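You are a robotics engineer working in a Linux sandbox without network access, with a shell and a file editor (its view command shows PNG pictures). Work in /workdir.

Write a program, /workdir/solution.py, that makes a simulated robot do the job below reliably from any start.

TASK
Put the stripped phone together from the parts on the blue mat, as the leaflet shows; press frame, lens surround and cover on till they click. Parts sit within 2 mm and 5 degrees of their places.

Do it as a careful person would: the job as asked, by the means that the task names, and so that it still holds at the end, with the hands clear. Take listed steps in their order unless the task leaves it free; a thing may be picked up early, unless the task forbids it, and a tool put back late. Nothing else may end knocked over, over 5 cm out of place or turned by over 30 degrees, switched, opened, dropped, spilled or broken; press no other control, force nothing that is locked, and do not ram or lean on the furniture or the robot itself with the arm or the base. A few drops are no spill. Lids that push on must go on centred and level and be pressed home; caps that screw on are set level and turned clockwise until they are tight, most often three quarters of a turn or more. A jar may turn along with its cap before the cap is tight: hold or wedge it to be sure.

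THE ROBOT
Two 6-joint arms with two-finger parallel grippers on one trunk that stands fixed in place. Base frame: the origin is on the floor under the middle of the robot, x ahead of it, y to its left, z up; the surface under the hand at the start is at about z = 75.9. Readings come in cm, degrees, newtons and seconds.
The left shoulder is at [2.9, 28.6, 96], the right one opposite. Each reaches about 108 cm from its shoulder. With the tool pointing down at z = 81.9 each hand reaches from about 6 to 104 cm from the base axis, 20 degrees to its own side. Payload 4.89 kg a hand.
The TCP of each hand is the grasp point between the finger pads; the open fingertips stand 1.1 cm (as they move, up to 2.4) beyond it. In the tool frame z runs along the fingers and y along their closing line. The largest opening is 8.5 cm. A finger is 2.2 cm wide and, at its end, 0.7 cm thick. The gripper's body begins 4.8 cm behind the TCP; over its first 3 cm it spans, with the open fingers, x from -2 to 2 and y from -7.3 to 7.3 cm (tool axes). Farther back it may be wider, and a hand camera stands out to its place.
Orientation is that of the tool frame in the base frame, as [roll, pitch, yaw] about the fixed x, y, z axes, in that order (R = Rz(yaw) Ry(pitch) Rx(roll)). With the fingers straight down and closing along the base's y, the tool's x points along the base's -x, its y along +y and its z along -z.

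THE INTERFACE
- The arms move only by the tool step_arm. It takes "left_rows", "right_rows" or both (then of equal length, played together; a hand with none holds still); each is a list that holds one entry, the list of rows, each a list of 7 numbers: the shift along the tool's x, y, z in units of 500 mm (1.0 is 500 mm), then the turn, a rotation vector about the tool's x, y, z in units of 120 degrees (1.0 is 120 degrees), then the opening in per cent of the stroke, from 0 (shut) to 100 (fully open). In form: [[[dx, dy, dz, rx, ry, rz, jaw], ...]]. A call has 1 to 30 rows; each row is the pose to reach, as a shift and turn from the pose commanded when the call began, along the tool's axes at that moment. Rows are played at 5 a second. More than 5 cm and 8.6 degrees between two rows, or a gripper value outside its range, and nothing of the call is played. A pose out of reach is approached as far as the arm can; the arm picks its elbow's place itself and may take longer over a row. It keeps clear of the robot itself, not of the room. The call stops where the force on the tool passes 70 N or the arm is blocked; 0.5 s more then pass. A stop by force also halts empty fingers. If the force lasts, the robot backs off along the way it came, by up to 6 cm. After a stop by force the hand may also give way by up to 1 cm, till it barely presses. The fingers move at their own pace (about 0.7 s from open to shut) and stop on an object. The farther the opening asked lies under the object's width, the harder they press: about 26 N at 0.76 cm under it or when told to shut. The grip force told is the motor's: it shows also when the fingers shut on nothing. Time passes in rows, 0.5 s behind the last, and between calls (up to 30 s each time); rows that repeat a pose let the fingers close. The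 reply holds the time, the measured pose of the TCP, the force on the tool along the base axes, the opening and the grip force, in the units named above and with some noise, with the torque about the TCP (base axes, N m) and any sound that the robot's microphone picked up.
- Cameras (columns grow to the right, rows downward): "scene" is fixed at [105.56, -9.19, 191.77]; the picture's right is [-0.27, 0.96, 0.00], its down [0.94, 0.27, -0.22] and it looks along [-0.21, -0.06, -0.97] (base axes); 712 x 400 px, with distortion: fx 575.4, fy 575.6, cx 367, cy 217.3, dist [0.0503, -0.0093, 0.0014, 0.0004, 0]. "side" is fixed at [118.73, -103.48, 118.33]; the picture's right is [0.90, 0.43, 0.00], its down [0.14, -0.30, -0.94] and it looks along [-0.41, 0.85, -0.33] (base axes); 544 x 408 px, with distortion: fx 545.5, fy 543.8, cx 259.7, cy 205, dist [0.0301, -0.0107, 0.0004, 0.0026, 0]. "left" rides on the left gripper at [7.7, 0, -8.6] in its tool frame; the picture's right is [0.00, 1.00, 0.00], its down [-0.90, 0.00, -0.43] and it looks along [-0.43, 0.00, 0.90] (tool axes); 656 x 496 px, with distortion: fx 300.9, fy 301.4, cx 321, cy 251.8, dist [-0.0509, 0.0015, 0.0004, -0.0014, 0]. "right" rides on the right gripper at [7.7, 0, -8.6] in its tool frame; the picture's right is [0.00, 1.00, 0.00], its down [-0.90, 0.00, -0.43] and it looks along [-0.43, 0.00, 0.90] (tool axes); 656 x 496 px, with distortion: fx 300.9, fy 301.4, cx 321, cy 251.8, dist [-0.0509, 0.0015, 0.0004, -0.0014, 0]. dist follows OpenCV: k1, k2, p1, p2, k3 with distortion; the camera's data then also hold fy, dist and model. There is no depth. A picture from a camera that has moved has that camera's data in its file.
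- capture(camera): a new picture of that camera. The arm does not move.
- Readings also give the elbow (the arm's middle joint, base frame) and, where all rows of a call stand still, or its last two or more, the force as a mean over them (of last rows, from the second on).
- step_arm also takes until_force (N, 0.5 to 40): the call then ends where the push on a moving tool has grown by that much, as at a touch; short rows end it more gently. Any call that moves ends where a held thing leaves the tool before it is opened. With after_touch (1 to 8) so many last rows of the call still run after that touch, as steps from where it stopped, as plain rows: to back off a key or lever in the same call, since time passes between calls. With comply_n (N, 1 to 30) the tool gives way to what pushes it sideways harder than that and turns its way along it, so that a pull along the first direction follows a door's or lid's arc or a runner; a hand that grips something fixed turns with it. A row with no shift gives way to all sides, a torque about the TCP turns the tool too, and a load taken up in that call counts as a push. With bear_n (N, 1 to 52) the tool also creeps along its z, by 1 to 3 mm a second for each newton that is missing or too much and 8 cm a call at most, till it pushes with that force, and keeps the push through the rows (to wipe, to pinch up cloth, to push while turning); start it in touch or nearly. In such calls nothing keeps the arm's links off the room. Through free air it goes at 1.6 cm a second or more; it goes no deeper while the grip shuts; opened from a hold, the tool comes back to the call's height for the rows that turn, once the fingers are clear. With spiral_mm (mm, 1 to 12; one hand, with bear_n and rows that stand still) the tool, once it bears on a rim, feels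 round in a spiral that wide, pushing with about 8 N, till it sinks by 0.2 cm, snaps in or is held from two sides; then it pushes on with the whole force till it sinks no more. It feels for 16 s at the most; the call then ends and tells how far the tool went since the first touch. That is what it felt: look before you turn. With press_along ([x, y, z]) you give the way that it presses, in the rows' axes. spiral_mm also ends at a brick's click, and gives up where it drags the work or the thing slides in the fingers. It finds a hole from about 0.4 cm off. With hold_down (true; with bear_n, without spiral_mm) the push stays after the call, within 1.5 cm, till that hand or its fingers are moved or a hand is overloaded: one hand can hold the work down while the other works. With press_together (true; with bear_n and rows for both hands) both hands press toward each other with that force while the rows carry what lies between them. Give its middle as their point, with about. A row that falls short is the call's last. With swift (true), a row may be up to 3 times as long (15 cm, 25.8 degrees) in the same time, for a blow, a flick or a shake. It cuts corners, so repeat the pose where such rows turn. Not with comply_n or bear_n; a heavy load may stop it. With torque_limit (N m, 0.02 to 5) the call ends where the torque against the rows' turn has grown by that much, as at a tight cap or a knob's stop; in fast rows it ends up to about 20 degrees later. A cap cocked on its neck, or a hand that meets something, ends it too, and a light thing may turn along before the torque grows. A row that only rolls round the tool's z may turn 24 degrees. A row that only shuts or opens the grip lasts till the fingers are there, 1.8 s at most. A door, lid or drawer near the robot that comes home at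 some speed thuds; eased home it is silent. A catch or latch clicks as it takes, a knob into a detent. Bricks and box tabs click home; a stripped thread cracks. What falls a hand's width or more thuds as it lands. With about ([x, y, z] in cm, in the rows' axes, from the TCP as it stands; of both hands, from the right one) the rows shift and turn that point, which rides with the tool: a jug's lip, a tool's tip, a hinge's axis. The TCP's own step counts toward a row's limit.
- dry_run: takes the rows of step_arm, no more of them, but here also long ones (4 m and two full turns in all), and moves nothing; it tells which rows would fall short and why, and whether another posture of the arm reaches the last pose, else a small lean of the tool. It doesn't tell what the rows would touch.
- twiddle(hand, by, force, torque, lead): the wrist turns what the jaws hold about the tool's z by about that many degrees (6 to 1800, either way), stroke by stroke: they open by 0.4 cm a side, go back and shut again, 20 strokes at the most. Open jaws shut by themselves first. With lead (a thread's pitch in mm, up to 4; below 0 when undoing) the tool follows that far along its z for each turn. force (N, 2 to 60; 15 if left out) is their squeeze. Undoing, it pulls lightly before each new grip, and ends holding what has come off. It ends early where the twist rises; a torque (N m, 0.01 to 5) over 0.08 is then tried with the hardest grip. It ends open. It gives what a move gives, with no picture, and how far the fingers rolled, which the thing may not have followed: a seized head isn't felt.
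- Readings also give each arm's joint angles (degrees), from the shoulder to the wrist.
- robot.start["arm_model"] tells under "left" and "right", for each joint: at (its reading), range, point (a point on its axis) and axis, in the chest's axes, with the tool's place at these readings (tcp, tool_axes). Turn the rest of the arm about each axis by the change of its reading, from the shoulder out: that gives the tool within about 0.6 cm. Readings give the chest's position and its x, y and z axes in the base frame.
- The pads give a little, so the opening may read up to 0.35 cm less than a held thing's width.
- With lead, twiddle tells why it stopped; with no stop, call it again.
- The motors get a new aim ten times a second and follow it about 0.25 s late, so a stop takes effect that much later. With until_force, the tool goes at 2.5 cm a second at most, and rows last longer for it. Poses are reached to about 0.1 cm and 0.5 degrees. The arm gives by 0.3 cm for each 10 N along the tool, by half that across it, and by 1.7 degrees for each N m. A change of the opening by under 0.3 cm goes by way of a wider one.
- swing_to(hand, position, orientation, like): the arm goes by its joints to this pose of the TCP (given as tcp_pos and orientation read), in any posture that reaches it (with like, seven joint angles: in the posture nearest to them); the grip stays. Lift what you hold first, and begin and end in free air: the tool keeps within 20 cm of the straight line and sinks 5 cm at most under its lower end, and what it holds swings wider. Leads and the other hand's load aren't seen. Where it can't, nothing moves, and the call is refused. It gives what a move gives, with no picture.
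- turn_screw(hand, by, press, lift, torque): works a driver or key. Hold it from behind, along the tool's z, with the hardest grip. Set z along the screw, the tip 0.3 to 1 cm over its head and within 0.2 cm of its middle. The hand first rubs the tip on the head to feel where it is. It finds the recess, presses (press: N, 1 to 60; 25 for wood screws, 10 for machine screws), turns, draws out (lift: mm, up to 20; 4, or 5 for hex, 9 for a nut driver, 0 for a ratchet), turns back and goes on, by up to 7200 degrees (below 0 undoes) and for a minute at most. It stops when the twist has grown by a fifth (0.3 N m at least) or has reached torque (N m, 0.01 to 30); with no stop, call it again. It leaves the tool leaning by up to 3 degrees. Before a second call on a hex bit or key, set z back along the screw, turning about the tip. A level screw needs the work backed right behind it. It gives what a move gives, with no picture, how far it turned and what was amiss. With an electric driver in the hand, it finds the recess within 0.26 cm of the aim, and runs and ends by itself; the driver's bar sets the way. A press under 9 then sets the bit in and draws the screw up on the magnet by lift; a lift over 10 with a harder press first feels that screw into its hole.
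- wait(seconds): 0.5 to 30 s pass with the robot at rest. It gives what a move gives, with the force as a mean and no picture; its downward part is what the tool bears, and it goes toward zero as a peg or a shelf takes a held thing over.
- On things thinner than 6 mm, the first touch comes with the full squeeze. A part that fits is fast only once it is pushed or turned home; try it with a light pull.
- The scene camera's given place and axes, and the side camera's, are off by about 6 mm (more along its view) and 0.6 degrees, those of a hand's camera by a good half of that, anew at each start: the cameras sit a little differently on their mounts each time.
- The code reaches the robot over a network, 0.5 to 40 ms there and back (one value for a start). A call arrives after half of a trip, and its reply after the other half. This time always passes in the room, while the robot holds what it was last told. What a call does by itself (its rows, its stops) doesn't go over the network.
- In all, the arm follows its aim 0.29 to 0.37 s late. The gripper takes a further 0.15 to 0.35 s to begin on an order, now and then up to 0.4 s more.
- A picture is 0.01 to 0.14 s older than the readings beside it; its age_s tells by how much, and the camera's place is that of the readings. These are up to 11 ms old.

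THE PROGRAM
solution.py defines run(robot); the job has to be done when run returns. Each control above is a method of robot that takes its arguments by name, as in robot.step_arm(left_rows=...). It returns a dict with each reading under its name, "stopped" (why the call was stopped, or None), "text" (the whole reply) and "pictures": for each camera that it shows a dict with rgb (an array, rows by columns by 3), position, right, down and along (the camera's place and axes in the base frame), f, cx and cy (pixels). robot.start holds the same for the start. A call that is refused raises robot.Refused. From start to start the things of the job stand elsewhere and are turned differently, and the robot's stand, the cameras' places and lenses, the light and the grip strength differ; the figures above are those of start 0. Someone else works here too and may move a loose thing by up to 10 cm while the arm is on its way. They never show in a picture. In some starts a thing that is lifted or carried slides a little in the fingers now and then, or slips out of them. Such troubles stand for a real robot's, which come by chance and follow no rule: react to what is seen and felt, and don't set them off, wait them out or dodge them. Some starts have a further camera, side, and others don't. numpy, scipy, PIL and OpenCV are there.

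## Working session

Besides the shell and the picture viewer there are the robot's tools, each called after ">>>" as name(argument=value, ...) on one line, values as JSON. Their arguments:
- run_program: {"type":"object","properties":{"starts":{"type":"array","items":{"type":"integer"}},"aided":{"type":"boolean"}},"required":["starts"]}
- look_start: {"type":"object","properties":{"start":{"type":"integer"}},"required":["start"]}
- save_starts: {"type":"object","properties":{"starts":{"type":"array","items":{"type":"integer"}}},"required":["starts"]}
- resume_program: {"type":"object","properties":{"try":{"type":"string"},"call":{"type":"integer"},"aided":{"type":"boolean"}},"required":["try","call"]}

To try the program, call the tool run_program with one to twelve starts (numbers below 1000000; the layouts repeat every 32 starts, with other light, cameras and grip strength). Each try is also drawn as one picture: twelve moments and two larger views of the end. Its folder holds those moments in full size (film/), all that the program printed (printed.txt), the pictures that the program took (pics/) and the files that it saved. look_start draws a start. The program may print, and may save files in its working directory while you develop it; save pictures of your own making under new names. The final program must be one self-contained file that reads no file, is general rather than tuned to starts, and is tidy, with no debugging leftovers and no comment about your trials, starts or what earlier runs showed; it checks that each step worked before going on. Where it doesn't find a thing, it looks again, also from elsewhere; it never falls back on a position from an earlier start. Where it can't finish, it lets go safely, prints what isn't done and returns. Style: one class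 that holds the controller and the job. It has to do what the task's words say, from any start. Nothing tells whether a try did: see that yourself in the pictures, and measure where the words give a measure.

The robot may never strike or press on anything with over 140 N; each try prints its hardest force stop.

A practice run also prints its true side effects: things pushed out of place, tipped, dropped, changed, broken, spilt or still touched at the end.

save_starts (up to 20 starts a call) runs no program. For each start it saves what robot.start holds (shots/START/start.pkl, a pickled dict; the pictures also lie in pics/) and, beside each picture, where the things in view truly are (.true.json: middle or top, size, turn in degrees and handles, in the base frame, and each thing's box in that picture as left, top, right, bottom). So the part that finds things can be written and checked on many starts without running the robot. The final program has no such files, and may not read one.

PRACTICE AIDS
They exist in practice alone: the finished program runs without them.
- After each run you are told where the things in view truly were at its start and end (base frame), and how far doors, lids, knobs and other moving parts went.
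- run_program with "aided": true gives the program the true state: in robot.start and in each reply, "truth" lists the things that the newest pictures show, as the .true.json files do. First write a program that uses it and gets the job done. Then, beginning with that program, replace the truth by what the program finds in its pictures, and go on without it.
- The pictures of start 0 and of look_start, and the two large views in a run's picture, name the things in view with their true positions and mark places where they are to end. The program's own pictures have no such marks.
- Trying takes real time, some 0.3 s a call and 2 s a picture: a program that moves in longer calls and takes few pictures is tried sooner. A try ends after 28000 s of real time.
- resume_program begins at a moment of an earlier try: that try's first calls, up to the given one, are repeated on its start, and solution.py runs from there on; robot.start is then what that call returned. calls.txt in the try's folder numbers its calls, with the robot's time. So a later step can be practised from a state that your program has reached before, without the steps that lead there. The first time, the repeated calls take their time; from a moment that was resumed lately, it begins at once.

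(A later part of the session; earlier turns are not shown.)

```bash
cd /workdir && sed -n 420,850p solution.py
```

```text
            if shape.radius >= half.max():
                normals = [(np.cos(angle), np.sin(angle)) for angle in np.arange(20) * np.pi / 10]
                spots = [half * normal for normal in normals]
            else:
                spots, normals = [], []
                for normal in np.array([(1, 0), (0, 1), (-1, 0), (0, -1)]):
                    side = np.abs(normal[::-1])
                    length = half @ side - max(shape.radius, 0.08)
                    for along in np.linspace(-length, length, max(2, int(2 * length / spacing))):
                        spots.append(half * normal + along * side)
                        normals.append(normal)
            rows += [(shape.x + x, shape.y + y, shape.z, *normal, 0, index) for (x, y), normal in zip(spots, normals)]
        rows = np.array(rows)
        return rows[:, :3], rows[:, 3:6], rows[:, 6].astype(int)

    def contour(self, part, pose, view):
        """The edge points of a part that this view may show: a body's near sides have a lower edge too."""
        points, normals, index = self.outline(part)
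        sight = self.apply(np.linalg.inv(pose), self.eye(view)[:3, 3]) - points
        facing = (sight * normals).sum(axis=1) / np.abs(sight[:, 2])
        kind = np.array([shape.kind for shape in part.shapes])[index]
        near, seated = (kind == "body") & (facing > 0.15), self.in_place(part, pose)
        keep = ~((kind == "hole") & (facing < -0.15)) & ~(near & seated)
        for other in LEAFLET:
            if other.name in self.done and self.covers(other, part):
                place, body = self.seat_in(other, part), other.shapes[0]
                keep &= (np.abs(points[:, :2] - place[:2]) > (body.half_x + 0.1, body.half_y + 0.1)).any(axis=1)
        lower = np.r_[np.zeros(keep.sum(), bool), np.ones((keep & near).sum(), bool)]
        points = np.vstack([points[keep], points[keep & near] * (1, 1, 0)])
        normals = np.vstack([normals[keep], normals[keep & near]])
        seen = self.visible(view, self.apply(pose, points))
        return points[seen], normals[seen], (seen & ~lower).sum()

    @staticmethod
    def covers(other, part):
        return part in (other.base, other.base.base)

    @staticmethod
    def seat_in(other, part):
        return np.add(other.seat, 0 if other.base is part else other.base.seat)

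    def edges(self, view, pose, points, normals, reach):
        """Searches the picture across each edge point. Gives pixel, direction and whether an edge is there."""
        pixels = self.project(view, self.apply(pose, points))
        along = self.project(view, self.apply(pose, points + 0.01 * np.cross((0, 0, 1), normals))) - pixels
        along /= np.linalg.norm(along, axis=1, keepdims=True) + 1e-9
        across = along[:, ::-1] * (1, -1)
        steps = np.arange(-reach - 1, reach + 1.01, 0.25)
        grid = (pixels[:, None, None] + steps[:, None, None] * across[:, None, None]
                + np.array([-1.0, 0, 1])[:, None] * along[:, None, None]).astype(np.float32)
        samples = cv2.remap(view.rgb, grid.reshape(len(pixels), -1, 2), None, cv2.INTER_CUBIC)
        profile = samples.reshape(len(pixels), len(steps), 3, 3).mean(axis=2)
        slope = np.linalg.norm(profile[:, 6:] - profile[:, :-6], axis=2)
        before, here, after, steps = slope[:, :-2], slope[:, 1:-1], slope[:, 2:], steps[4:-4]
        worth = np.sqrt(here) * np.exp(-0.5 * (steps / reach) ** 2) * ((here >= before) & (here > after))
        pick = np.arange(len(pixels)), worth.argmax(axis=1)
        bend = np.minimum(before[pick] - 2 * here[pick] + after[pick], -1e-6)
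        distance = steps[pick[1]] + 0.125 * (before[pick] - after[pick]) / bend
        found = (worth[pick] > 0) & (here[pick] > 7)
        return pixels + np.where(found, distance, 0)[:, None] * across, across, found

    def misfit(self, sightings, pose):
        return np.concatenate([((self.project(view, self.apply(pose, points)) - pixels) * across).sum(axis=1)
                               for view, points, pixels, across in sightings])

    def fit(self, part, start, views, spread, reaches=(4, 2.5, 1.5, 1.5)):
        """Fits a part's pose to the edges in the views. Gives it and the share of its edges that are met."""
        pose, state, share = start, np.zeros(6), 0.0
        stiffness = np.array(spread) ** -2.0
        for reach in reaches:
            sightings, total = [], 0
            for view in views:
                points, normals, count = self.contour(part, pose, view)
                if len(points):
                    pixels, across, found = self.edges(view, pose, points, normals, reach)
                    sightings.append((view, points[found], pixels[found], across[found]))
                    total += count
            if sum(len(sighting[1]) for sighting in sightings) < 10:
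                return pose, 0.0
            for tolerance in reach * np.array([1, 0.5, 0.3, 0.25]):
                error = self.misfit(sightings, pose)
                slopes = np.array([(self.misfit(sightings, start @ self.motion(state + 1e-3 * unit)) - error) / 1e-3
                                   for unit in np.eye(6)])
                weighted = slopes / (1 + (error / tolerance) ** 2) ** 2
                state -= np.linalg.solve(weighted @ slopes.T + np.diag(stiffness), weighted @ error + stiffness * state)
                pose = start @ self.motion(state)
            share = (np.abs(self.misfit(sightings, pose)) < 0.7).sum() / max(total, 10)
        return pose, share

    def fit_widely(self, part, rough, views, spread):
        """The best of the fits from several starts round a rough pose: a parallel edge can hold one back."""
        return max((self.fit(part, rough @ self.shift(x, y), views, spread, (6, 4, 2.5, 1.5, 1.5))
                    for x in (0, -0.2, 0.2) for y in (0, -0.2, 0.2)), key=lambda fit: fit[1])

    @classmethod
    def paint(cls, part, spots, blur):
        """The colours of a part at spots of its top, and how much of each spot belongs to it."""
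        colours, mask = 0, cls.outside(part.shapes[0], spots) < -blur
        for shape in part.shapes:
            cover = np.clip(0.5 - cls.outside(shape, spots) / blur, 0, 1)
            colours += cover * (np.multiply.outer(shape.colour, np.ones_like(cover)) - colours)
            if shape.kind == "hole":
                mask = mask * (1 - cover)
        return colours, mask

    @classmethod
    @lru_cache(400)
    def drawing(cls, part, yaw, scale, size):
        """A part from above, in layers: the doubled directions of its edges, its colours and its mask."""
        spin = cls.turn(z=yaw)
        spots = (np.moveaxis(np.mgrid[-size:size + 1, -size:size + 1], 0, -1) * scale) @ spin[:2, :2]
        colours, mask = cls.paint(part, spots, scale)
        mask = mask / mask.sum()
        points, normals, _ = cls.outline(part)
        cells = np.rint(cls.apply(spin, points)[:, :2] / scale).astype(int) + size
        doubled = 2 * (np.arctan2(normals[:, 1], normals[:, 0]) + np.radians(yaw))
        edges = np.zeros(mask.shape, complex)
        np.add.at(edges, tuple(cells.T), np.exp(1j * doubled) / len(points))
        return np.float32([edges.real, edges.imag, *(colours * mask), mask, (colours ** 2).sum(axis=0) * mask])

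    @staticmethod
    def outside(shape, spots):
        """How far spots lie outside a shape, seen from above."""
        x = np.abs(spots[..., 0] - shape.x) - shape.half_x + shape.radius
        y = np.abs(spots[..., 1] - shape.y) - shape.half_y + shape.radius
        return np.hypot(np.maximum(x, 0), np.maximum(y, 0)) + np.minimum(np.maximum(x, y), 0) - shape.radius

    def search(self, part, view, plane, reach, swing=180):
        """Looks for a part that lies on a plane, near its origin. Gives the best (score, pose) pairs."""
        body = part.shapes[0]
        radius = np.hypot(body.half_x, body.half_y)
        pixel = np.linalg.norm((self.eye(view) - plane)[:3, 3]) / view.lens[0]
        scale = round(max(np.clip(radius / 20, 0.07, 0.28), pixel), 2)
        size = int(radius / scale) + 2
        half = np.ceil(np.broadcast_to(reach, 2) / scale).astype(int) + size
        cells = np.moveaxis(np.mgrid[-half[0]:half[0] + 1, -half[1]:half[1] + 1], 0, -1) * scale
        surface = self.apply(plane, np.dstack([cells, np.full(cells.shape[:2], body.z)]))
        image = cv2.remap(cv2.GaussianBlur(view.rgb, (0, 0), 0.4 * scale / pixel),
                          self.project(view, surface).astype(np.float32), None, cv2.INTER_LINEAR) * view.gain
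        seen = np.float32(self.visible(view, surface))
        dx, dy = (cv2.Sobel(image, cv2.CV_32F, *order) / 8 for order in ((0, 1), (1, 0)))
        xx, yy, xy = ((a * b).sum(axis=2) for a, b in ((dx, dx), (dy, dy), (dx, dy)))
        layers = np.array([(xx - yy) / (xx + yy + 150), 2 * xy / (xx + yy + 150), *np.moveaxis(image, 2, 0),
                           (image ** 2).sum(axis=2), np.ones_like(seen)]) * seen
        padded = [fft.next_fast_len(length, True) for length in seen.shape]
        spectra = fft.rfft2(layers, padded)
        cells = cells[size:-size, size:-size]
        best, best_yaw = np.full(cells.shape[:2], -1.0), np.zeros(cells.shape[:2])
        pitch = int(np.clip(np.degrees(2 * scale / radius), 4, 10))
        count = int(min(swing, 180 / part.turns) / pitch + 0.5)
        for yaw in range(-count * pitch, count * pitch + 1, pitch):
            kernels = fft.rfft2(self.drawing(part, yaw, scale, size), padded).conj()
            terms = spectra * kernels
            sums = fft.irfft2([terms[:2].sum(axis=0), spectra[6] * kernels[5], terms[2:5].sum(axis=0), *terms[5:]],
                              padded)
            lines, shown, *products = sums[:, :best.shape[0], :best.shape[1]]
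            score = lines / np.maximum(shown, 0.7) * self.kinship(part, *(products / np.maximum(shown, 0.05)))
            score[shown < 0.4] = -1
            best_yaw[score > best] = yaw
            best = np.maximum(best, score)
        found = []
        for _ in range(6):
            cell = np.unravel_index(best.argmax(), best.shape)
            if best[cell] > 0.12:
                found.append((float(best[cell]), plane @ self.shift(*cells[cell]) @ self.turn(z=best_yaw[cell])))
            best[np.linalg.norm(cells - cells[cell], axis=2) < body.half_y] = -1
        return found

    @staticmethod
    def kinship(part, shared, seen, known):
        """From the mean products of the colours seen and those known of a part to a figure between 0 and 1."""
        gain = np.clip(shared / np.maximum(known, 1), 1 / part.shine, part.shine)
        return 1 / (1 + np.maximum(seen - 2 * gain * shared + gain ** 2 * known, 0) / 110 ** 2)

    def likeness(self, part, pose, views):
        """How well the colours seen at a pose match those of a part."""
        spots = self.footprint(part, 13) * 0.9 + (0, 0, part.shapes[0].z)
        colours, mask = self.paint(part, spots, 0.05)
        points, figures = self.apply(pose, spots), []
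        for view in views:
            shown = self.visible(view, points) & (mask > 0.5)
            if shown.sum() > 10:
                pixels = self.project(view, points[shown])[None].astype(np.float32)
                seen, known = cv2.remap(view.rgb, pixels, None, cv2.INTER_LINEAR)[0] * view.gain, colours.T[shown]
                products = np.mean([seen * known, seen ** 2, known ** 2], axis=1).sum(axis=1)
                figures.append(self.kinship(part, *products))
        return float(np.mean(figures)) if figures else 0.0

    @staticmethod
    def exposure(rgb):
        """The gain that gives the mat its usual brightness."""
        red, green, blue = rgb[::4, ::4].reshape(-1, 3).T
        mat = (blue > 1.25 * green) & (green > 1.5 * red) & (blue > 70)
        if mat.sum() < 100:
            return 1.0
        return float(np.clip((BLUE[1] + BLUE[2]) / np.percentile((green + blue)[mat], 60), 0.6, 1.8))

    # ---- what stands on the mat

    def loose(self):
        return [part for part in LEAFLET if part.name not in self.done]

    def seat(self, part):
        return self.poses[part.base.name] @ self.shift(*part.seat)

    def in_place(self, part, pose):
        if part.base is None or part.base.name not in self.poses:
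            return False
        error = self.offset(self.seat(part), pose)
        return np.hypot(*error[:2]) < 0.18 and abs(error[2]) < 0.15 and np.linalg.norm(error[3:]) < 4.5

    def upright(self, part, pose):
        """Of the ways round in which a part looks the same, the one nearest to the phone's."""
        pitch = 360 / part.turns
        return pose @ self.turn(z=pitch * np.round(self.yaw(np.linalg.inv(pose) @ self.mat) / pitch))

    @staticmethod
    def footprint(part, count=5):
        body, shares = part.shapes[0], np.linspace(-1, 1, count)
        return np.array([(x * body.half_x, y * body.half_y, 0) for x in shares for y in shares])

    @staticmethod
    def thickness(part):
        return max(shape.z for shape in part.shapes)

    def ground(self, points, but, margin=0.0):
        """The height of the highest thing within a margin of each point, leaving one part out."""
        blocks = [(shape, self.mat) for shape in SOLID + RIBS] + self.pads
        blocks += [(part.shapes[0]._replace(z=self.thickness(part)), self.poses[part.name])
                   for part in LEAFLET if part.name in self.poses and not (but and but.name == part.name)]
        return self.highest(blocks, points, margin)

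    def highest(self, blocks, points, margin=0.0):
        heights = np.full(np.shape(points)[:-1], self.mat[2, 3] + MAT_LEVEL)
        for shape, pose in blocks:
            local = self.apply(np.linalg.inv(pose), points)
            local[..., 2] = shape.z
            top = np.where(self.outside(shape, local) < margin, self.apply(pose, local)[..., 2], -np.inf)
            heights = np.maximum(heights, top)
        return heights

    def resting(self, part, pose):
        """Roughly where a part comes to lie if it is let go at a pose."""
        return self.levelled(pose, float(self.ground(self.apply(pose, self.footprint(part) * 0.7), part).mean()))

    def on_phone(self, pose, margin=0.0):
        return self.outside(FIXTURE, self.offset(self.mat, pose)) < margin

    def near_seat(self, part, pose):
        error = self.offset(self.seat(part), pose)
        return np.hypot(*error[:2]) < 0.5 + part.shapes[0].half_y / 4 and abs(error[5]) < 10

    # ---- setting up

    def find_chassis(self):
        home = self.aim
        for x, y in ((0, 0), (0, 15), (-10, -10), (10, 0)):
            self.go(self.shift(x, y) @ home, step=4)
            scene = self.view_of(self.robot.capture(camera="scene")["pictures"]["scene"], False)
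            for view in (self.look(), scene):
                found = self.search(CHASSIS, view, self.shift(*WORK_CENTRE), WORK_REACH)
                if found and found[0][0] > 0.33 and self.calibrate(found[0][1]):
                    return True
        return False

    def calibrate(self, pose):
        """Learns how the camera sits on the hand, from views round the chassis and a touch of its floor."""
        self.mat, sightings = pose, []
        self.travel(pose @ self.shift(0, 0, 14) @ DOWN)
        for x, y, z, yaw in ((0, 0, 14, 0), (1, 2, 7, 40), (1, 3, 4.5, 90), (5, 0, 4.5, 0), (0, -3, 4.5, -90),
                             (-1, 0, 4, 0)):
            self.go(pose @ self.shift(x, y, z) @ self.turn(z=yaw) @ DOWN)
            view = self.look()
            found = self.search(CHASSIS, view, pose, 5, 12)
            seen, share = self.fit_widely(CHASSIS, found[0][1] if found else pose, [view], FREE)
            if share < 0.7:
                return False
            sightings.append((view, seen))
            pose = self.levelled(seen)
        pose = self.reconcile(sightings, pose)
        floor = pose @ self.shift(CHASSIS.shapes[1].x, 0, self.fingertip(0)) @ DOWN
        self.go(self.shift(z=1.2) @ floor, opening=0, rest=4)
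        if not self.feel(floor[2, 3] - 1.5, 4):
            return False
        rise = self.tip_height() - pose[2, 3]
        self.mount_fix = self.shift(*(rise * view.camera[2, :3])) @ self.mount_fix
        self.poses[CHASSIS.name] = self.mat = self.shift(z=rise) @ pose
        return True

    def reconcile(self, sightings, rough):
        """Corrects the camera's mount so that all views show the chassis at one level pose, and gives that pose."""
        outlines = [self.contour(CHASSIS, seen, view)[0] for view, seen in sightings]
        pixels = [self.project(view, self.apply(seen, points)) for (view, seen), points in zip(sightings, outlines)]

        def unpack(state):
            self.mount_fix = self.motion(state[:6])
            return rough @ self.shift(*state[6:9]) @ self.turn(z=state[9])

        def errors(state):
            pose = unpack(state)
            misses = [self.project(view, self.apply(pose, points)) - shown
                      for (view, _), points, shown in zip(sightings, outlines, pixels)]
            return np.r_[np.vstack(misses).ravel(), 10 * state[:3]]

        return unpack(least_squares(errors, np.zeros(10)).x)

    def survey(self):
        """Finds the loose parts in views of the whole mat, the large ones first."""
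        targets = [self.mat @ self.shift(0, y, PAD_LEVEL) for y in (17, 0, -17)]
        self.overview, places = [], {}
        for target in targets:
            tool = self.viewpoint(target[:3, 3], self.yaw(self.mat), 15)
            if tool is not None:
                self.travel(tool, opening=STROKE)
            self.overview.append(self.look())
        for part in sorted(self.loose(), key=lambda part: -part.shapes[0].half_y):
            found = [(score * (1 if self.outside(MAT, self.offset(self.mat, pose)) < 0 else 0.6), pose)
                     for view, target in zip(self.overview, targets)
                     for score, pose in self.search(part, view, target, 15)]
            for score, pose in sorted(found, key=lambda pair: -pair[0]):
                if score > 0.28 and not self.on_phone(pose) and all(
                        self.outside(other.shapes[0], self.offset(place, pose)) > 0 for other, place in places.items()):
                    places[part] = self.poses[part.name] = self.upright(part, pose)
                    break
        self.pads = self.pads or [(pad, pose) for part, pose in places.items() for pad in self.pads_of(part)]

    @staticmethod
    def pads_of(part):
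        halves = np.array([part.shapes[0].half_x, part.shapes[0].half_y])
        return BARS if part is FRAME else [Shape("body", 0, 0, *(halves - np.clip(halves / 4, 0.2, 0.5)), 0, 0)]

    # ---- finding a part again

    def candidates(self, part, view, guess, reach):
        """Poses near the guess at which a view may show the part, level or else leaning on something.

        The phone and its fixture have much that looks like a small part, so more poses are kept there.
        """
        large, near = part.shapes[0].half_y > 2, self.on_phone(guess, 2.5)
        cluttered = near and not large
        heights = self.mat[2, 3] - guess[2, 3] + np.array([MAT_LEVEL, PAD_LEVEL, -0.2, 0.4])
        found = [pair for z in heights
                 for pair in self.search(part, view, self.shift(z=z) @ guess, reach)[:6 if cluttered else 3]]
        sure = 0.9 if self.hold is not None and (large or near) else 0.55
        if max((score for score, _ in found), default=0) < sure:
            turns = [turn for lean in (-24, -12, 12, 24) for turn in (self.turn(x=lean), self.turn(y=lean))]
            for plane in [self.shift(z=z - 0.3) @ guess @ turn for z in heights[1:] for turn in turns]:
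                found += self.search(part, view, plane, reach, 32 if large else 180)[:1]
            for plane in self.slopes(part, guess) if cluttered else ():
                found += self.search(part, view, plane, (reach, 1.5))[:1]
        found = [(score - self.doubt(part, pose, guess), pose) for score, pose in found
                 if score > 0.22 and (near or not self.on_phone(pose))]
        found.sort(key=lambda pair: -pair[0])
        poses = [self.upright(part, pose) for score, pose in found if cluttered or score > found[0][0] - 0.3]
        return self.distinct(poses, view)[:16] if cluttered else poses[:8]

    def distinct(self, poses, view):
        """Of the poses that a view shows at one place, the first two."""
        pixels = np.array([self.project(view, pose[:3, 3]) for pose in poses])
        return [pose for index, pose in enumerate(poses)
                if (np.linalg.norm(pixels[:index] - pixels[index], axis=1) < 10).sum() < 2]

    def slopes(self, part, guess):
        """The planes in which a part may stand against the side of the fixture, if it fell near there."""
        x, y = self.offset(self.mat, guess)[:2]
        edge = self.mat @ self.shift(x, np.copysign(FIXTURE.half_y, y), FIXTURE.z)
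        return [edge @ self.turn(x=np.copysign(lean, -y)) for lean in range(30, 80, 5)
                if abs(y) > FIXTURE.half_y - 2
                and 2 * part.shapes[0].half_y * np.sin(np.radians(lean)) > FIXTURE.z - MAT_LEVEL - 0.1]

    def doubt(self, part, pose, guess):
        """What speaks against a pose: its distance from the guess, and that nothing known would bear it there."""
        underside = self.apply(pose, self.footprint(part, 25) * 0.96)
        sunk = self.ground(underside, part) - underside[:, 2]
        misfit = max(0, -sunk.max(), np.percentile(sunk, 97) - (1.0 if self.on_phone(pose) else part.hollow))
        return 0.02 * np.hypot(*self.offset(guess, pose)[:2]) + min(misfit, 0.25)

    def merit(self, part, pose, views, spread):
        """Fits a part to the views. Gives how well its edges and colours are met, and the pose."""
        pose, share = self.fit(part, pose, views, spread)
        return share * self.likeness(part, pose, views), pose

    def tilted(self, part, rough, views):
        """Fits a part with all freedom. That alone gains some merit, which is taken off."""
        merit, pose = self.merit(part, rough, views, FREE)
        return merit - (0.1 if self.tilt(pose) > 1 + 5 / part.shapes[0].half_x else 0.25), pose

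    def refine(self, part, rough, views):
        """Fits a part from a rough pose in the ways that it may lie: tilted, level, or flat on mat or pad."""
        starts = [self.fit(part, rough, views, FREE, (8, 5, 3))[0]] + ([rough] if self.tilt(rough) > STANDING else [])
        merit, free = max((self.tilted(part, start, views) for start in starts), key=lambda fit: fit[0])
        level_merit, level = self.merit(part, self.levelled(free), views, LEVEL)
        floors = self.mat[2, 3] + np.array([MAT_LEVEL, PAD_LEVEL])
        return [(merit, free), (level_merit - (0.1 if np.abs(floors - level[2, 3]).min() < 0.12 else 0.03), level),
                *(self.merit(part, self.levelled(free, z), views, SLIDING)
                  for z in floors if abs(z - free[2, 3]) < 0.6)]

    def rock(self, part, fit, views):
        """Betters a poor fit by nudging it and tipping it about its sides, whose two edges are easily mixed up."""
        body = part.shapes[0]
        hinges = [self.turn(z=side) @ self.shift(body.half_y if side % 180 else body.half_x) for side in SIDES]
        moves = [hinge @ self.turn(y=angle) @ np.linalg.inv(hinge) for hinge in hinges for angle in (-9, -4, 4, 9)]
        moves += [self.shift(*(length * way)) for way in np.eye(3) for length in (-0.4, 0.4)]
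        while fit[0] < 0.78:
            better = max((self.tilted(part, fit[1] @ move, views) for move in moves), key=lambda fit: fit[0])
            if better[0] < fit[0] + 0.02:
                break
            fit = better
        return fit

    def mistaken(self, part, pose, merit):
        """Whether a find is something else: it is stuck in the fixture, or was there before the part left its place."""
        underside = self.apply(pose, self.footprint(part) * 0.7)
        sunk = (self.highest([(shape, self.mat) for shape in SOLID], underside) - underside[:, 2]).max()
        if self.on_phone(pose) and part.shapes[0].half_x < 1.5 and sunk > 0.12:
            return True
        place, views = self.earlier
        return (place is not None and np.hypot(*self.offset(place, pose)[:2]) > 1
                and any(self.merit(part, pose, [view], NUDGED)[0] > 0.7 * merit for view in views))

    def locate(self, part, guess, reach=4.5, from_outside=False):
        """Looks at a part from three sides, near a guess. Gives its pose, also if it leans, or None."""
        tool = self.grasp(part, self.levelled(guess), plain=True)[0]
        last = self.yaw(self.mat) if tool is None or from_outside else self.twist(tool)[0]
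        side = self.yaw(self.mat) + np.copysign(90, self.offset(self.mat, guess)[1]) * (-1 if from_outside else 1)
        first = min(last - 90, last + 90, key=lambda twist: abs(twist - side) + abs(twist) / 10)
        views, poses = [], []
        for twist, distance in zip(np.linspace(first, last, 3), (9, 5.5, 5.5)):
            target = self.offset(self.mat, (poses or [guess])[0])[:3]
            target = np.clip(target, (-20, -VIEW_HALF, PAD_LEVEL), (20, VIEW_HALF, 0.4))
            tool = self.viewpoint(self.apply(self.mat, target), twist, distance)
```

```bash
cd /workdir && sed -n 850,1267p solution.py
```

```text
            tool = self.viewpoint(self.apply(self.mat, target), twist, distance)
            if tool is not None and self.travel(tool, opening=0):
                views.append(self.look())
                if len(views) == 1:
                    poses = self.candidates(part, views[0], self.levelled(guess), reach)
                if not poses and not self.fell:
                    return None
        if self.fell and part.back:
            return self.either_side(part, poses, views, guess)
        return self.choose(part, poses, views, guess)

    def either_side(self, part, poses, views, guess):
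        """The pose of a part that may have tumbled off the fixture, with z pointing down if it shows its back."""
        back, floor = self.back_of(part), self.levelled(guess, self.mat[2, 3] + MAT_LEVEL)
        flat = [self.upright(back, rough) for view in views for score, rough in self.search(back, view, floor, 4.5)
                if score > 0.45 and not self.on_phone(rough, 0.7 * part.shapes[0].half_y)]
        pose = self.choose(back, flat, views, guess, 0.45)
        if pose is not None and abs(pose[2, 3] - floor[2, 3]) < 0.3 and not self.shows_face(part, pose, views):
            return pose @ DOWN
        pose = self.choose(part, poses, views, guess)
        if pose is not None:
            return pose
        standing = [self.upright(back, rough) for rough in poses if self.tilt(rough) > STANDING]
        pose = self.choose(back, standing, views, guess, 0.5)
        if pose is not None and self.tilt(pose) > STANDING and not self.shows_face(part, pose, views):
            return pose @ DOWN
        return None

    def back_of(self, part):
        shapes = tuple(shape._replace(z=self.thickness(part)) for shape in part.shapes[:part.back])
        return part._replace(shapes=shapes, turns=max(part.turns, 2))

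    def shows_face(self, part, pose, views):
        marks = part._replace(shapes=part.shapes[part.back:])
        return any(self.fit(marks, pose @ self.turn(z=side), views, (0.1, 0.1, 0.1, 1, 1, 1), (2.5, 1.5))[1] > 0.5
                   for side in SIDES)

    def choose(self, part, poses, views, guess, least=0.36):
        """Of the fits from some rough poses, the likeliest that is really the part."""
        fits = [fit for pose in poses for fit in self.refine(part, pose, views)]
        if part.shapes[0].half_y > 2:
            leaning = [fit for fit in fits if self.tilt(fit[1]) > 1]
            if leaning and max(merit for merit, _ in fits) < 0.78:
                fits.append(self.rock(part, max(leaning, key=lambda fit: fit[0]), views))
        fits.sort(key=lambda fit: self.doubt(part, fit[1], guess) - fit[0])
        return next((pose for merit, pose in fits if merit > least and not self.mistaken(part, pose, merit)), None)

    def find(self, part):
        """Looks for a part where it was last, then all over the mat, then on the phone if it has been carried.

        A part that stands against the fixture shows its face only to a view from outside.
        """
        last = self.poses.get(part.name)
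        pose = self.locate(part, last, from_outside=True) if self.fell and self.on_phone(last, 2.5) else None
        if pose is None and last is not None:
            pose = self.locate(part, last)
        if pose is None:
            self.survey()
            if self.poses.get(part.name) is not last:
                pose = self.locate(part, self.poses[part.name])
        if pose is None and self.hold is not None:
            pose = self.locate(part, self.mat, 9) if not self.near_seat(part, last) else last
        return pose

    # ---- taking a part

    def grips(self, part, pose):
        """Ways to grip a part: their cost, the pose of the middle between the fingertips, and the width.

        The fingers stand upright on the part or lean along it; a part that stands steeply is taken higher up.
        """
        body = part.shapes[0]
        for side in SIDES:
            half_length, half_width = (body.half_y, body.half_x) if side % 180 else (body.half_x, body.half_y)
            if 2 * half_width > STROKE - 0.6:
                continue
            face, cost = pose @ self.turn(z=side), 5 * bool(side % 180)
            seated = self.seat(part) @ self.turn(z=side) @ self.shift(z=2.7) @ DOWN
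            detour = abs(self.twist(face @ DOWN)[0]) / 15 + 20 * (not self.allowed(seated))
            slope = np.arcsin(np.clip(face[2, 1], -0.55, 0.55))
            for roll in np.linspace(0, slope, 1 + int(abs(slope) / 0.06)):
                cos, sin = np.cos(roll), abs(np.sin(roll))
                tips = body.z / 2 * cos - half_width * sin - body.z + part.tips
                for along in np.linspace(-1, 1, 7) * max(0.9, 0.7 * half_length):
                    yield (cost + detour + 60 * sin + 2 * abs(along), face @ self.shift(along, 0, body.z / 2)
                           @ self.turn(x=-np.degrees(roll)) @ self.shift(z=tips), 2 * half_width * cos + body.z * sin)
            steep = max(face[2, 0], 0) ** 3
            depth = np.clip(pose[2, 3] - self.mat[2, 3] - MAT_LEVEL - 0.03, -0.02, 0.3) - 0.4 * steep
            for lean in range(10, 60, 5):
                rise, height = np.tan(np.radians(lean)), depth + body.z / 2
                corner = 0.8 * half_length * steep + (min(height / rise, 2 * FINGER_HALF) - height * rise) / 2
                for skew in range(-30, 31, 10) if half_width < 1.5 else (0,):
                    cos, sin = np.cos(np.radians(skew)), abs(np.sin(np.radians(skew)))
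                    yield (cost + 30 + 1.5 * abs(skew), face @ self.turn(z=skew) @ self.shift(corner, 0, -depth)
                           @ self.turn(y=lean) @ self.shift(-FINGER_HALF), 2 * (half_width * cos + half_length * sin))

    def grasp(self, part, pose, plain=False):
        """The best pose of the tool to grip a part, the width there, and by how much other things keep it up."""
        costs, tips, widths = (np.array(column) for column in zip(*self.grips(part, pose)))
        costs += [self.tilt(tip) for tip in tips]
        lifts = np.zeros(len(costs))
        if not plain:
            corners = np.array([self.apply(tip, self.fingers(width, FINGER_GAP)) for tip, width in zip(tips, widths)])
            lifts = np.maximum((self.ground(corners, part, 0.05) - corners[..., 2]).max(axis=1), 0)
            costs += 100 * lifts + 300 * np.maximum(lifts - 0.12, 0)
            for failed in self.failed_grasps:
                costs += 15 * (np.abs(tips - failed)[:, :3].max(axis=(1, 2)) < 0.4)
        for index in np.argsort(costs):
            tool = tips[index] @ self.shift(z=self.fingertip(widths[index])) @ DOWN
            if self.allowed(tool):
                return tool, widths[index], lifts[index]
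        return None, None, np.inf

    def lower_fingers(self, tool, opening, lift):
        """Sinks the fingers beside a part from a height, till they are at a pose or touch something."""
        self.disturbed |= self.on_phone(tool)
        if not self.travel(self.shift(z=lift + 0.5) @ tool, opening=opening):
            return False
        return self.feel(tool[2, 3] + 0.1, TOUCH) or self.settle(tool, 0.12, 0.03)

    def pick(self, part, pose):
        """Grips a part and lifts it. Tells whether it is in the hand."""
        tool, width, lift = self.grasp(part, pose)
        if tool is None or not self.lower_fingers(tool, width + 2 * FINGER_GAP, lift):
            return False
        hold = np.linalg.inv(tool) @ pose
        hold[::2, 3] = (np.linalg.inv(self.tool()) @ pose)[::2, 3]
        short = max(self.tool()[2, 3] - tool[2, 3], lift)
        narrow = min(width, 2 * np.abs(hold[1, :2]).round() @ (part.shapes[0].half_x, part.shapes[0].half_y))
        if short < lift + 0.25:
            self.grip(narrow - (0.65 if short < 0.12 else 0.35))
            if self.reading["left_finger_force"] > 3 and narrow - 0.3 < self.width() < width + 0.3:
                self.held, self.hold = part, hold
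                if self.go(self.shift(z=1.0) @ self.aim, step=0.4):
                    self.check_hold()
                    return True
        self.failed_grasps.append(tool @ DOWN @ self.shift(z=-self.fingertip(width)))
        self.let_go()
        return False

    def pusher(self, edge, face):
        """The pose of the shut fingertips just behind a point of an edge, to push it along the x of a face."""
        start = edge - (FINGER_THICK + FINGER_GAP) * face[:3, 0]
        twist = self.yaw(face) % 180 - 90
        for tips in self.leanings(start, twist, 31):
            tips[2, 3] += edge[2] - self.apply(tips, self.fingers(0))[:, 2].min()
            if self.allowed(tips @ self.shift(z=self.fingertip(0)) @ DOWN):
                return tips
        return None

    def shoves(self, part, pose):
        """Ways to push a part with the shut fingers, at its edge or in a large hole: cost, tool pose and stretch."""
        body = part.shapes[0]
        halves = body.half_x, body.half_y, 0
        holes = [shape for shape in part.shapes if shape.kind == "hole" and shape.half_y > 1.3]
        shortest = 2 if self.tilt(pose) > STEEP else 1
        for way, side in zip(np.array([(1, 0, 0), (0, 1, 0), (-1, 0, 0), (0, -1, 0)]), SIDES):
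            face = self.turn(z=self.yaw(pose) + side)
            tried = sum(10 if np.hypot(*self.offset(place, pose)[:2]) > 0.6 else 35
                        for heading, place in self.shoved if face[:3, 0] @ heading > 0.8)
            front = self.apply(pose, (way + np.outer(np.linspace(-0.55, 0.55, 7), way[[1, 0, 2]])) * halves)
            edges = [-way * halves] + [way * (hole.half_x, hole.half_y, 0) + (hole.x, hole.y, 0) for hole in holes]
            for edge in self.apply(pose, edges):
                tips, lift, cramped = self.pusher(edge, face), -0.15, np.inf
                for distance in np.arange(0.5, 8.1, 0.5) if tips is not None else ():
                    stretch = distance * face[:3, 0]
                    corners, moved = self.apply(tips, self.fingers(0)) + stretch, self.shift(*stretch) @ pose
                    lift = max(lift, (self.ground(corners, part, 0.1) - corners[:, 2]).max() + 0.04)
                    tool = self.shift(z=lift) @ tips @ self.shift(z=self.fingertip(0)) @ DOWN
                    if (lift > 0.6 * body.z or (self.ground(front + stretch, part) > front[:, 2] + 0.15).any()
                            or self.outside(MAT, self.offset(self.mat, moved)) > -2
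                            or not self.allowed(self.shift(*stretch) @ tool)):
                        break
                    just_before, cramped = cramped, self.grasp(part, moved)[2]
                    effort = tried + (distance if distance > shortest else 20 - distance)
                    yield effort + 50 * np.minimum((just_before, cramped), 0.5).sum(), tool, stretch

    def make_room(self, part, pose):
        """Pushes a part along if there is no room to grip it, or gripping fails again. Tells whether it did so."""
        cramped = self.grasp(part, pose)[2] - (0.2 if self.tilt(pose) > STEEP else 0)
        if len(self.failed_grasps) < (3 if cramped < 0.08 else cramped < 0.2 or len(self.shoved) % 4 == 3):
            return False
        _, tool, stretch = min(self.shoves(part, pose), key=lambda shove: shove[0], default=(None,) * 3)
        if tool is None:
            return False
        length, pushed = np.linalg.norm(stretch), -FINGER_GAP
        heading = stretch / length
        if self.lower_fingers(tool, 0, part.shapes[0].z + 0.15):
            while (pushed < length - 0.1 and np.hypot(*self.force()[:2]) < 4
                   and self.go(self.shift(*(0.2 * heading)) @ self.aim, rest=2)):
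                pushed += 0.2
            self.poses[part.name] = self.shift(*(pushed / 2 * heading)) @ pose
            self.go(self.shift(*(-0.3 * heading)) @ self.aim, rest=0)
        self.shoved.append((heading, pose))
        self.failed_grasps = []
        return True

    def check_hold(self, again=False):
        """Sees how the part sits in the fingers; a large one also shows if it has slid or tipped.

        Over the phone, edges behind the part can mislead the fit, so what is known is kept while it still fits.
        """
        view, across = self.look(), np.abs(self.hold[1, :2])
        known = view.tool @ self.hold
        if again and self.fit(self.held, known, [view], FIXED, (1.5,))[1] > 0.72:
            return
        pose, share = self.fit(self.held, known, [view], (*(0.3 - 0.27 * across), 0.02, *(0.1 + 0.4 * across), 0.5))
        if share < 0.72 and self.held.shapes[0].half_x > 1.5:
            slid = self.fit(self.held, known, [view], (1, 1, 1, *(0.1 + 10 * across), 1), (12, 8, 4, 2.5, 1.5))
            if slid[1] > share + 0.15:
                pose, share = slid
        if share > 0.55:
            self.hold = np.linalg.inv(view.tool) @ pose

    def let_go(self):
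        if self.held:
            self.poses[self.held.name], self.held = self.resting(self.held, self.tool() @ self.hold), None
        self.grip(self.width() + 0.6)
        self.go(self.shift(z=1.0) @ self.aim, step=0.5, rest=0)

    def free_spot(self):
        """Where the held part can lie flat and within easy reach: on the bare mat on its way, or else on a pad."""
        part, here = self.held, self.levelled(self.tool() @ self.hold, 0.0)
        places = self.apply(self.mat, [(x, y, MAT_LEVEL) for x in np.arange(-11, 11.1, 0.5) for y in range(-22, 23)])
        body = self.footprint(part, 3 + int(1.5 * part.shapes[0].half_y)) @ here[:3, :3].T
        fingers = self.fingers(2 * part.shapes[0].half_y, FINGER_GAP) @ here[:3, :3].T
        points = places[:, None] + np.vstack([body, fingers])
        costs = sum(weight * (self.ground(points, part, margin) > points[..., 2] + 0.03).any(axis=1)
                    for margin, weight in ((0.3, 1000), (0.8, 6), (1.5, 3)))
        costs += 1000 * (self.outside(MAT, self.apply(np.linalg.inv(self.mat), points)) > -0.4).any(axis=1)
        costs = costs + sum(np.linalg.norm((places - end[:3, 3])[:, :2], axis=1) for end in (here, self.seat(part)))
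        spots = [self.shift(*(place - here[:3, 3])) @ here for place in places[costs.argsort()[:(costs < 1000).sum()]]]
        spots += [pose for pad, pose in self.pads if pad in self.pads_of(part)]
        spots += [spot @ self.turn(z=180) for spot in spots]
        return next((spot for spot in spots if self.allowed(spot @ np.linalg.inv(self.hold))
                     and self.posture(spot @ self.shift(z=3) @ DOWN)[0] > 1.5), self.resting(part, here))

    def set_down(self):
        """Lays the held part down flat, to be gripped anew."""
        tool = self.free_spot() @ np.linalg.inv(self.hold)
        if self.travel(self.shift(z=self.fingers_stop(tool) + 0.4) @ tool):
            self.feel(tool[2, 3] - 0.3, TOUCH)
        self.let_go()

    def turn_over(self, part, pose):
        """Takes a part that lies on its face and tips it over the edge of the fixture onto the mat."""
        back, self.poses[part.name] = self.back_of(part), pose
        if not self.make_room(back, pose) and self.pick(back, pose):
            edge = self.mat @ self.shift(y=min(0.15, part.shapes[0].half_y - 0.85) - FIXTURE.half_y)
            edge[2, 3] = self.ground(edge[:3, 3], part, 2.5) + 0.45
            tool = edge @ np.linalg.inv(self.hold)
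            if self.tilt(tool) < 35 and self.allowed(tool) and self.travel(tool):
                self.let_go()

    def fingers_stop(self, tool):
        """How far above a pose of the tool the fingertips meet what is under them."""
        corners = self.apply(tool, (0, 0, self.fingertip(self.width())) - self.fingers(self.width(), -0.1))
        return max(0.0, (self.ground(corners, self.held) - corners[:, 2]).max())

    # ---- putting a part in

    def measure(self, part):
        """Looks at what is to carry a part, from above the seat, and updates its pose. Tells whether it is clear."""
        base = part.base
        self.travel(self.seat(part) @ self.shift(1.5, 0, 4.8) @ DOWN, opening=STROKE)
        view = self.look()
        pose, share = self.fit_widely(base, self.poses[base.name], [view], SLIDING)
        if share > 0.45:
            self.poses[base.name] = pose
        self.earlier = self.earlier or (self.poses.get(part.name), [*self.overview, view])
        return share > 0.7

    def follow_phone(self):
        """Looks for the phone from higher up. Tells whether it has been moved, and with it all that is on the mat."""
        part = next((part for part in (FRAME, BATTERY, BOARD) if part.name in self.done), CHASSIS)
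        last = self.poses[part.name]
        self.travel(self.mat @ self.shift(0, 0, 14) @ DOWN)
        views = [self.look()]
        for _, rough in self.search(part, views[0], last, 11, 30)[:1]:
            merit, pose = self.merit(part, self.fit_widely(part, rough, views, SLIDING)[0], views, SLIDING)
            if merit > 0.5 and np.hypot(*self.offset(last, pose)[:2]) > 0.4:
                move = pose @ np.linalg.inv(last)
                self.mat = move @ self.mat
                self.pads = [(pad, move @ place) for pad, place in self.pads]
                self.poses = {name: move @ place for name, place in self.poses.items()}
                return True
        return False

    def seating(self):
        """The pose of the tool that puts the held part in its seat, if the hand is upright and reaches there."""
        tool = self.seat(self.held) @ np.linalg.inv(self.hold)
        return tool if self.tilt(tool) < 5 and self.allowed(tool) else None

    def put_in(self):
        """Lowers the held part into its seat as far as the fingers go, and lets go. Tells whether it got there."""
        part = self.held
        if self.seating() is None or not self.travel(self.shift(z=part.rim + 0.9) @ self.seating()):
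            return False
        self.check_hold(again=True)
        tool = self.seating()
        if tool is None or not self.settle(self.shift(z=part.rim + 0.25) @ tool, 0.06, 0.15):
            return False
        self.settle(self.shift(z=self.fingers_stop(tool) - 0.08) @ tool, 0.03, 0.1)
        self.let_go()
        self.poses[part.name] = self.seat(part)
        return True

    def touch(self, pose, spot, force):
        """Sets the shut fingers on a spot of a part that is thought to lie at a pose. Gives how much higher it is."""
        top = self.apply(pose, spot)
        tool = self.shift(*top) @ self.turn(z=self.yaw(self.mat)) @ self.shift(z=self.fingertip(0)) @ DOWN
        if self.opening or np.abs(self.offset(tool, self.aim)[:2]).max() > 0.1 or self.push() > 2 * force:
            self.ease_off()
            self.travel(self.shift(z=0.5) @ tool, opening=0)
        self.feel(tool[2, 3] - 0.25 - force / STIFFNESS, force)
        return self.tip_height() - top[2]

    def press(self, part):
        """Presses a part home, harder only till it clicks. Gives how high it stands, and whether it is in."""
        due = [other for other in LEAFLET[LEAFLET.index(part)::-1] if other.clicks] if part.clicks else []
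        height = self.touch(self.seat(part), part.presses[0], TOUCH)
        if height < 0.2 and self.catches < len(due):
            for other, spot in [(other, spot) for other in due for spot in other.presses]:
                if self.catches < len(due):
                    self.press_on(other, spot, len(due))
            height = self.touch(self.seat(part), part.presses[0], TOUCH)
        self.ease_off()
        return height, abs(height) < FLUSH * (1.5 if part.clicks else 1) and self.catches >= len(due)

    def press_on(self, part, spot, catches):
        """Presses on a spot of a part with growing force, till so many catches hold."""
        self.touch(self.seat(part), spot, TOUCH)
        for force in (5, 8, 12, 18):
            if self.catches < catches:
                self.feel(self.aim[2, 3] - 0.5, force)

    def slide(self, part, pose):
        """Drags a part that lies at a pose to its seat with the fingertips, and rubs it round till it sinks in."""
        self.touch(pose, part.presses[0], 3.5)
        end = self.levelled(self.seat(part), 0.0) @ np.linalg.inv(self.levelled(pose, 0.0)) @ self.aim
        angles = np.arange(1, 25) * np.pi / 4
        spiral = [self.shift(*(0.016 * angle * np.array([np.cos(angle), np.sin(angle)]))) @ end for angle in angles]
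        self.go(end, *spiral, end, step=0.25)
        self.ease_off()
        self.poses[part.name] = self.seat(part)

    def install(self, part):
        """Takes a part from wherever it lies to its seat, over again till it is felt to be in."""
        self.failed_grasps, self.shoved, slides, proud = [], [], 0, False
        self.earlier, self.hold, self.fell = None, None, False
        for _ in range(30):
            if self.held:
                self.set_down()
            if not self.measure(part) and self.follow_phone():
                continue
            pose = self.locate(part, self.seat(part), 1.2) if proud else self.find(part)
            if pose is None and proud:
                pose = self.seat(part) @ self.shift(z=part.rim / 2)
            proud = False
            if pose is None:
                continue
            if pose[2, 2] < 0:
                self.turn_over(part, pose @ DOWN)
                continue
            self.poses[part.name] = pose
            if self.near_seat(part, pose) and slides < 2:
                slides += 1
                self.slide(part, pose)
            elif self.make_room(part, pose):
                continue
            elif self.pick(part, pose) and self.put_in():
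                slides = 0
            else:
                if self.failed_grasps and not self.held and len(self.failed_grasps) % 3 == 0:
                    self.survey()
                continue
            height, home = self.press(part)
            if not home and height > -FLUSH:
                self.slide(part, self.seat(part))
                height, home = self.press(part)
            if home:
                self.done.append(part.name)
                return True
            proud = height > -FLUSH
        return False

    def assemble(self):
        """Goes by the leaflet. If the fingers had to reach into the chassis, its parts are felt again at the end."""
        if not self.find_chassis():
            return
        self.survey()
        inner = LEAFLET[:LEAFLET.index(FRAME)]
        for _ in range(2 * len(LEAFLET)):
            if self.disturbed and self.loose()[:1] == [FRAME]:
                self.done = [part.name for part in inner if self.press(part)[1]]
                self.disturbed = False
            if not self.loose() or not self.install(self.loose()[0]):
                break

    def withdraw(self):
        """Lays down what is still held and takes the hand away."""
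        if self.held:
            self.set_down()
        if self.mat is not None:
            self.travel(self.mat @ self.shift(-10, 5, 22) @ DOWN, opening=STROKE)

    def run(self):
        for stage in (self.assemble, self.withdraw):
            try:
                stage()
            except self.robot.Refused as refusal:
                print(f"The robot refused a call: {refusal}")
        missing = [part.name for part in self.loose()]
        print("Not in place: " + ", ".join(missing) + "." if missing else "The phone is put together.")


def run(robot):
    PhoneRebuild(robot).run()
```

```bash
cd /workdir && ls runs | tail -14 && ls runs/035_start114 && sed -n 535,580p runs/035_start114/calls.txt | cut -c1-260; cat runs/035_start114/printed.txt; cat dev/mk.py
```

```text
034_start4
034_start9
035_start103
035_start104
035_start105
035_start106
035_start107
035_start108
035_start109
035_start110
035_start111
035_start112
035_start113
035_start114
calls.txt
film
film.png
pics
printed.txt
solution.py
535 872.9 s step_arm
536 874.4 s step_arm
537 875.9 s step_arm
538 877.3 s step_arm
539 878.8 s step_arm
540 880.3 s step_arm
541 881.9 s step_arm
542 882.8 s step_arm
543 885.3 s step_arm
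544 886.8 s step_arm
545 888.2 s step_arm
546 889.7 s step_arm
547 891.1 s step_arm
548 892.6 s step_arm
549 894.1 s step_arm
550 895.5 s step_arm
551 897.0 s step_arm
552 898.7 s step_arm
553 899.5 s step_arm
554 901.4 s step_arm
555 902.9 s step_arm
556 904.3 s step_arm
557 905.8 s step_arm
558 907.3 s step_arm
559 908.7 s step_arm
560 909.6 s step_arm
561 911.7 s step_arm
562 913.1 s step_arm
563 914.6 s step_arm
564 916.1 s step_arm
565 917.5 s step_arm
566 919.0 s step_arm
567 920.5 s step_arm
568 921.9 s step_arm
569 928.2 s step_arm
570 929.7 s step_arm
571 931.1 s step_arm
572 932.6 s step_arm
573 934.1 s step_arm
574 935.5 s step_arm
575 937.2 s step_arm
576 938.1 s step_arm
577 940.2 s step_arm
578 941.6 s step_arm
579 943.1 s step_arm
580 944.5 s step_arm
The phone is put together.
import sys,json
cfg=dict(wrap=['calibrate','survey','pick','set_down','free_spot','put_in','press','slide','follow_phone','turn_over'])
for a in sys.argv[1:]:
    if '=' in a:
        k,v=a.split('=',1); cfg[k]=int(v) if v.lstrip('-').isdigit() else v
json.dump(cfg,open('/workdir/dev/cfg.json','w'))
s=open('/workdir/dev/job.py').read()
if 'final' not in sys.argv: s+=open('/workdir/dev/dbg.py').read()
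open('/workdir/solution.py','w').write(s)
```

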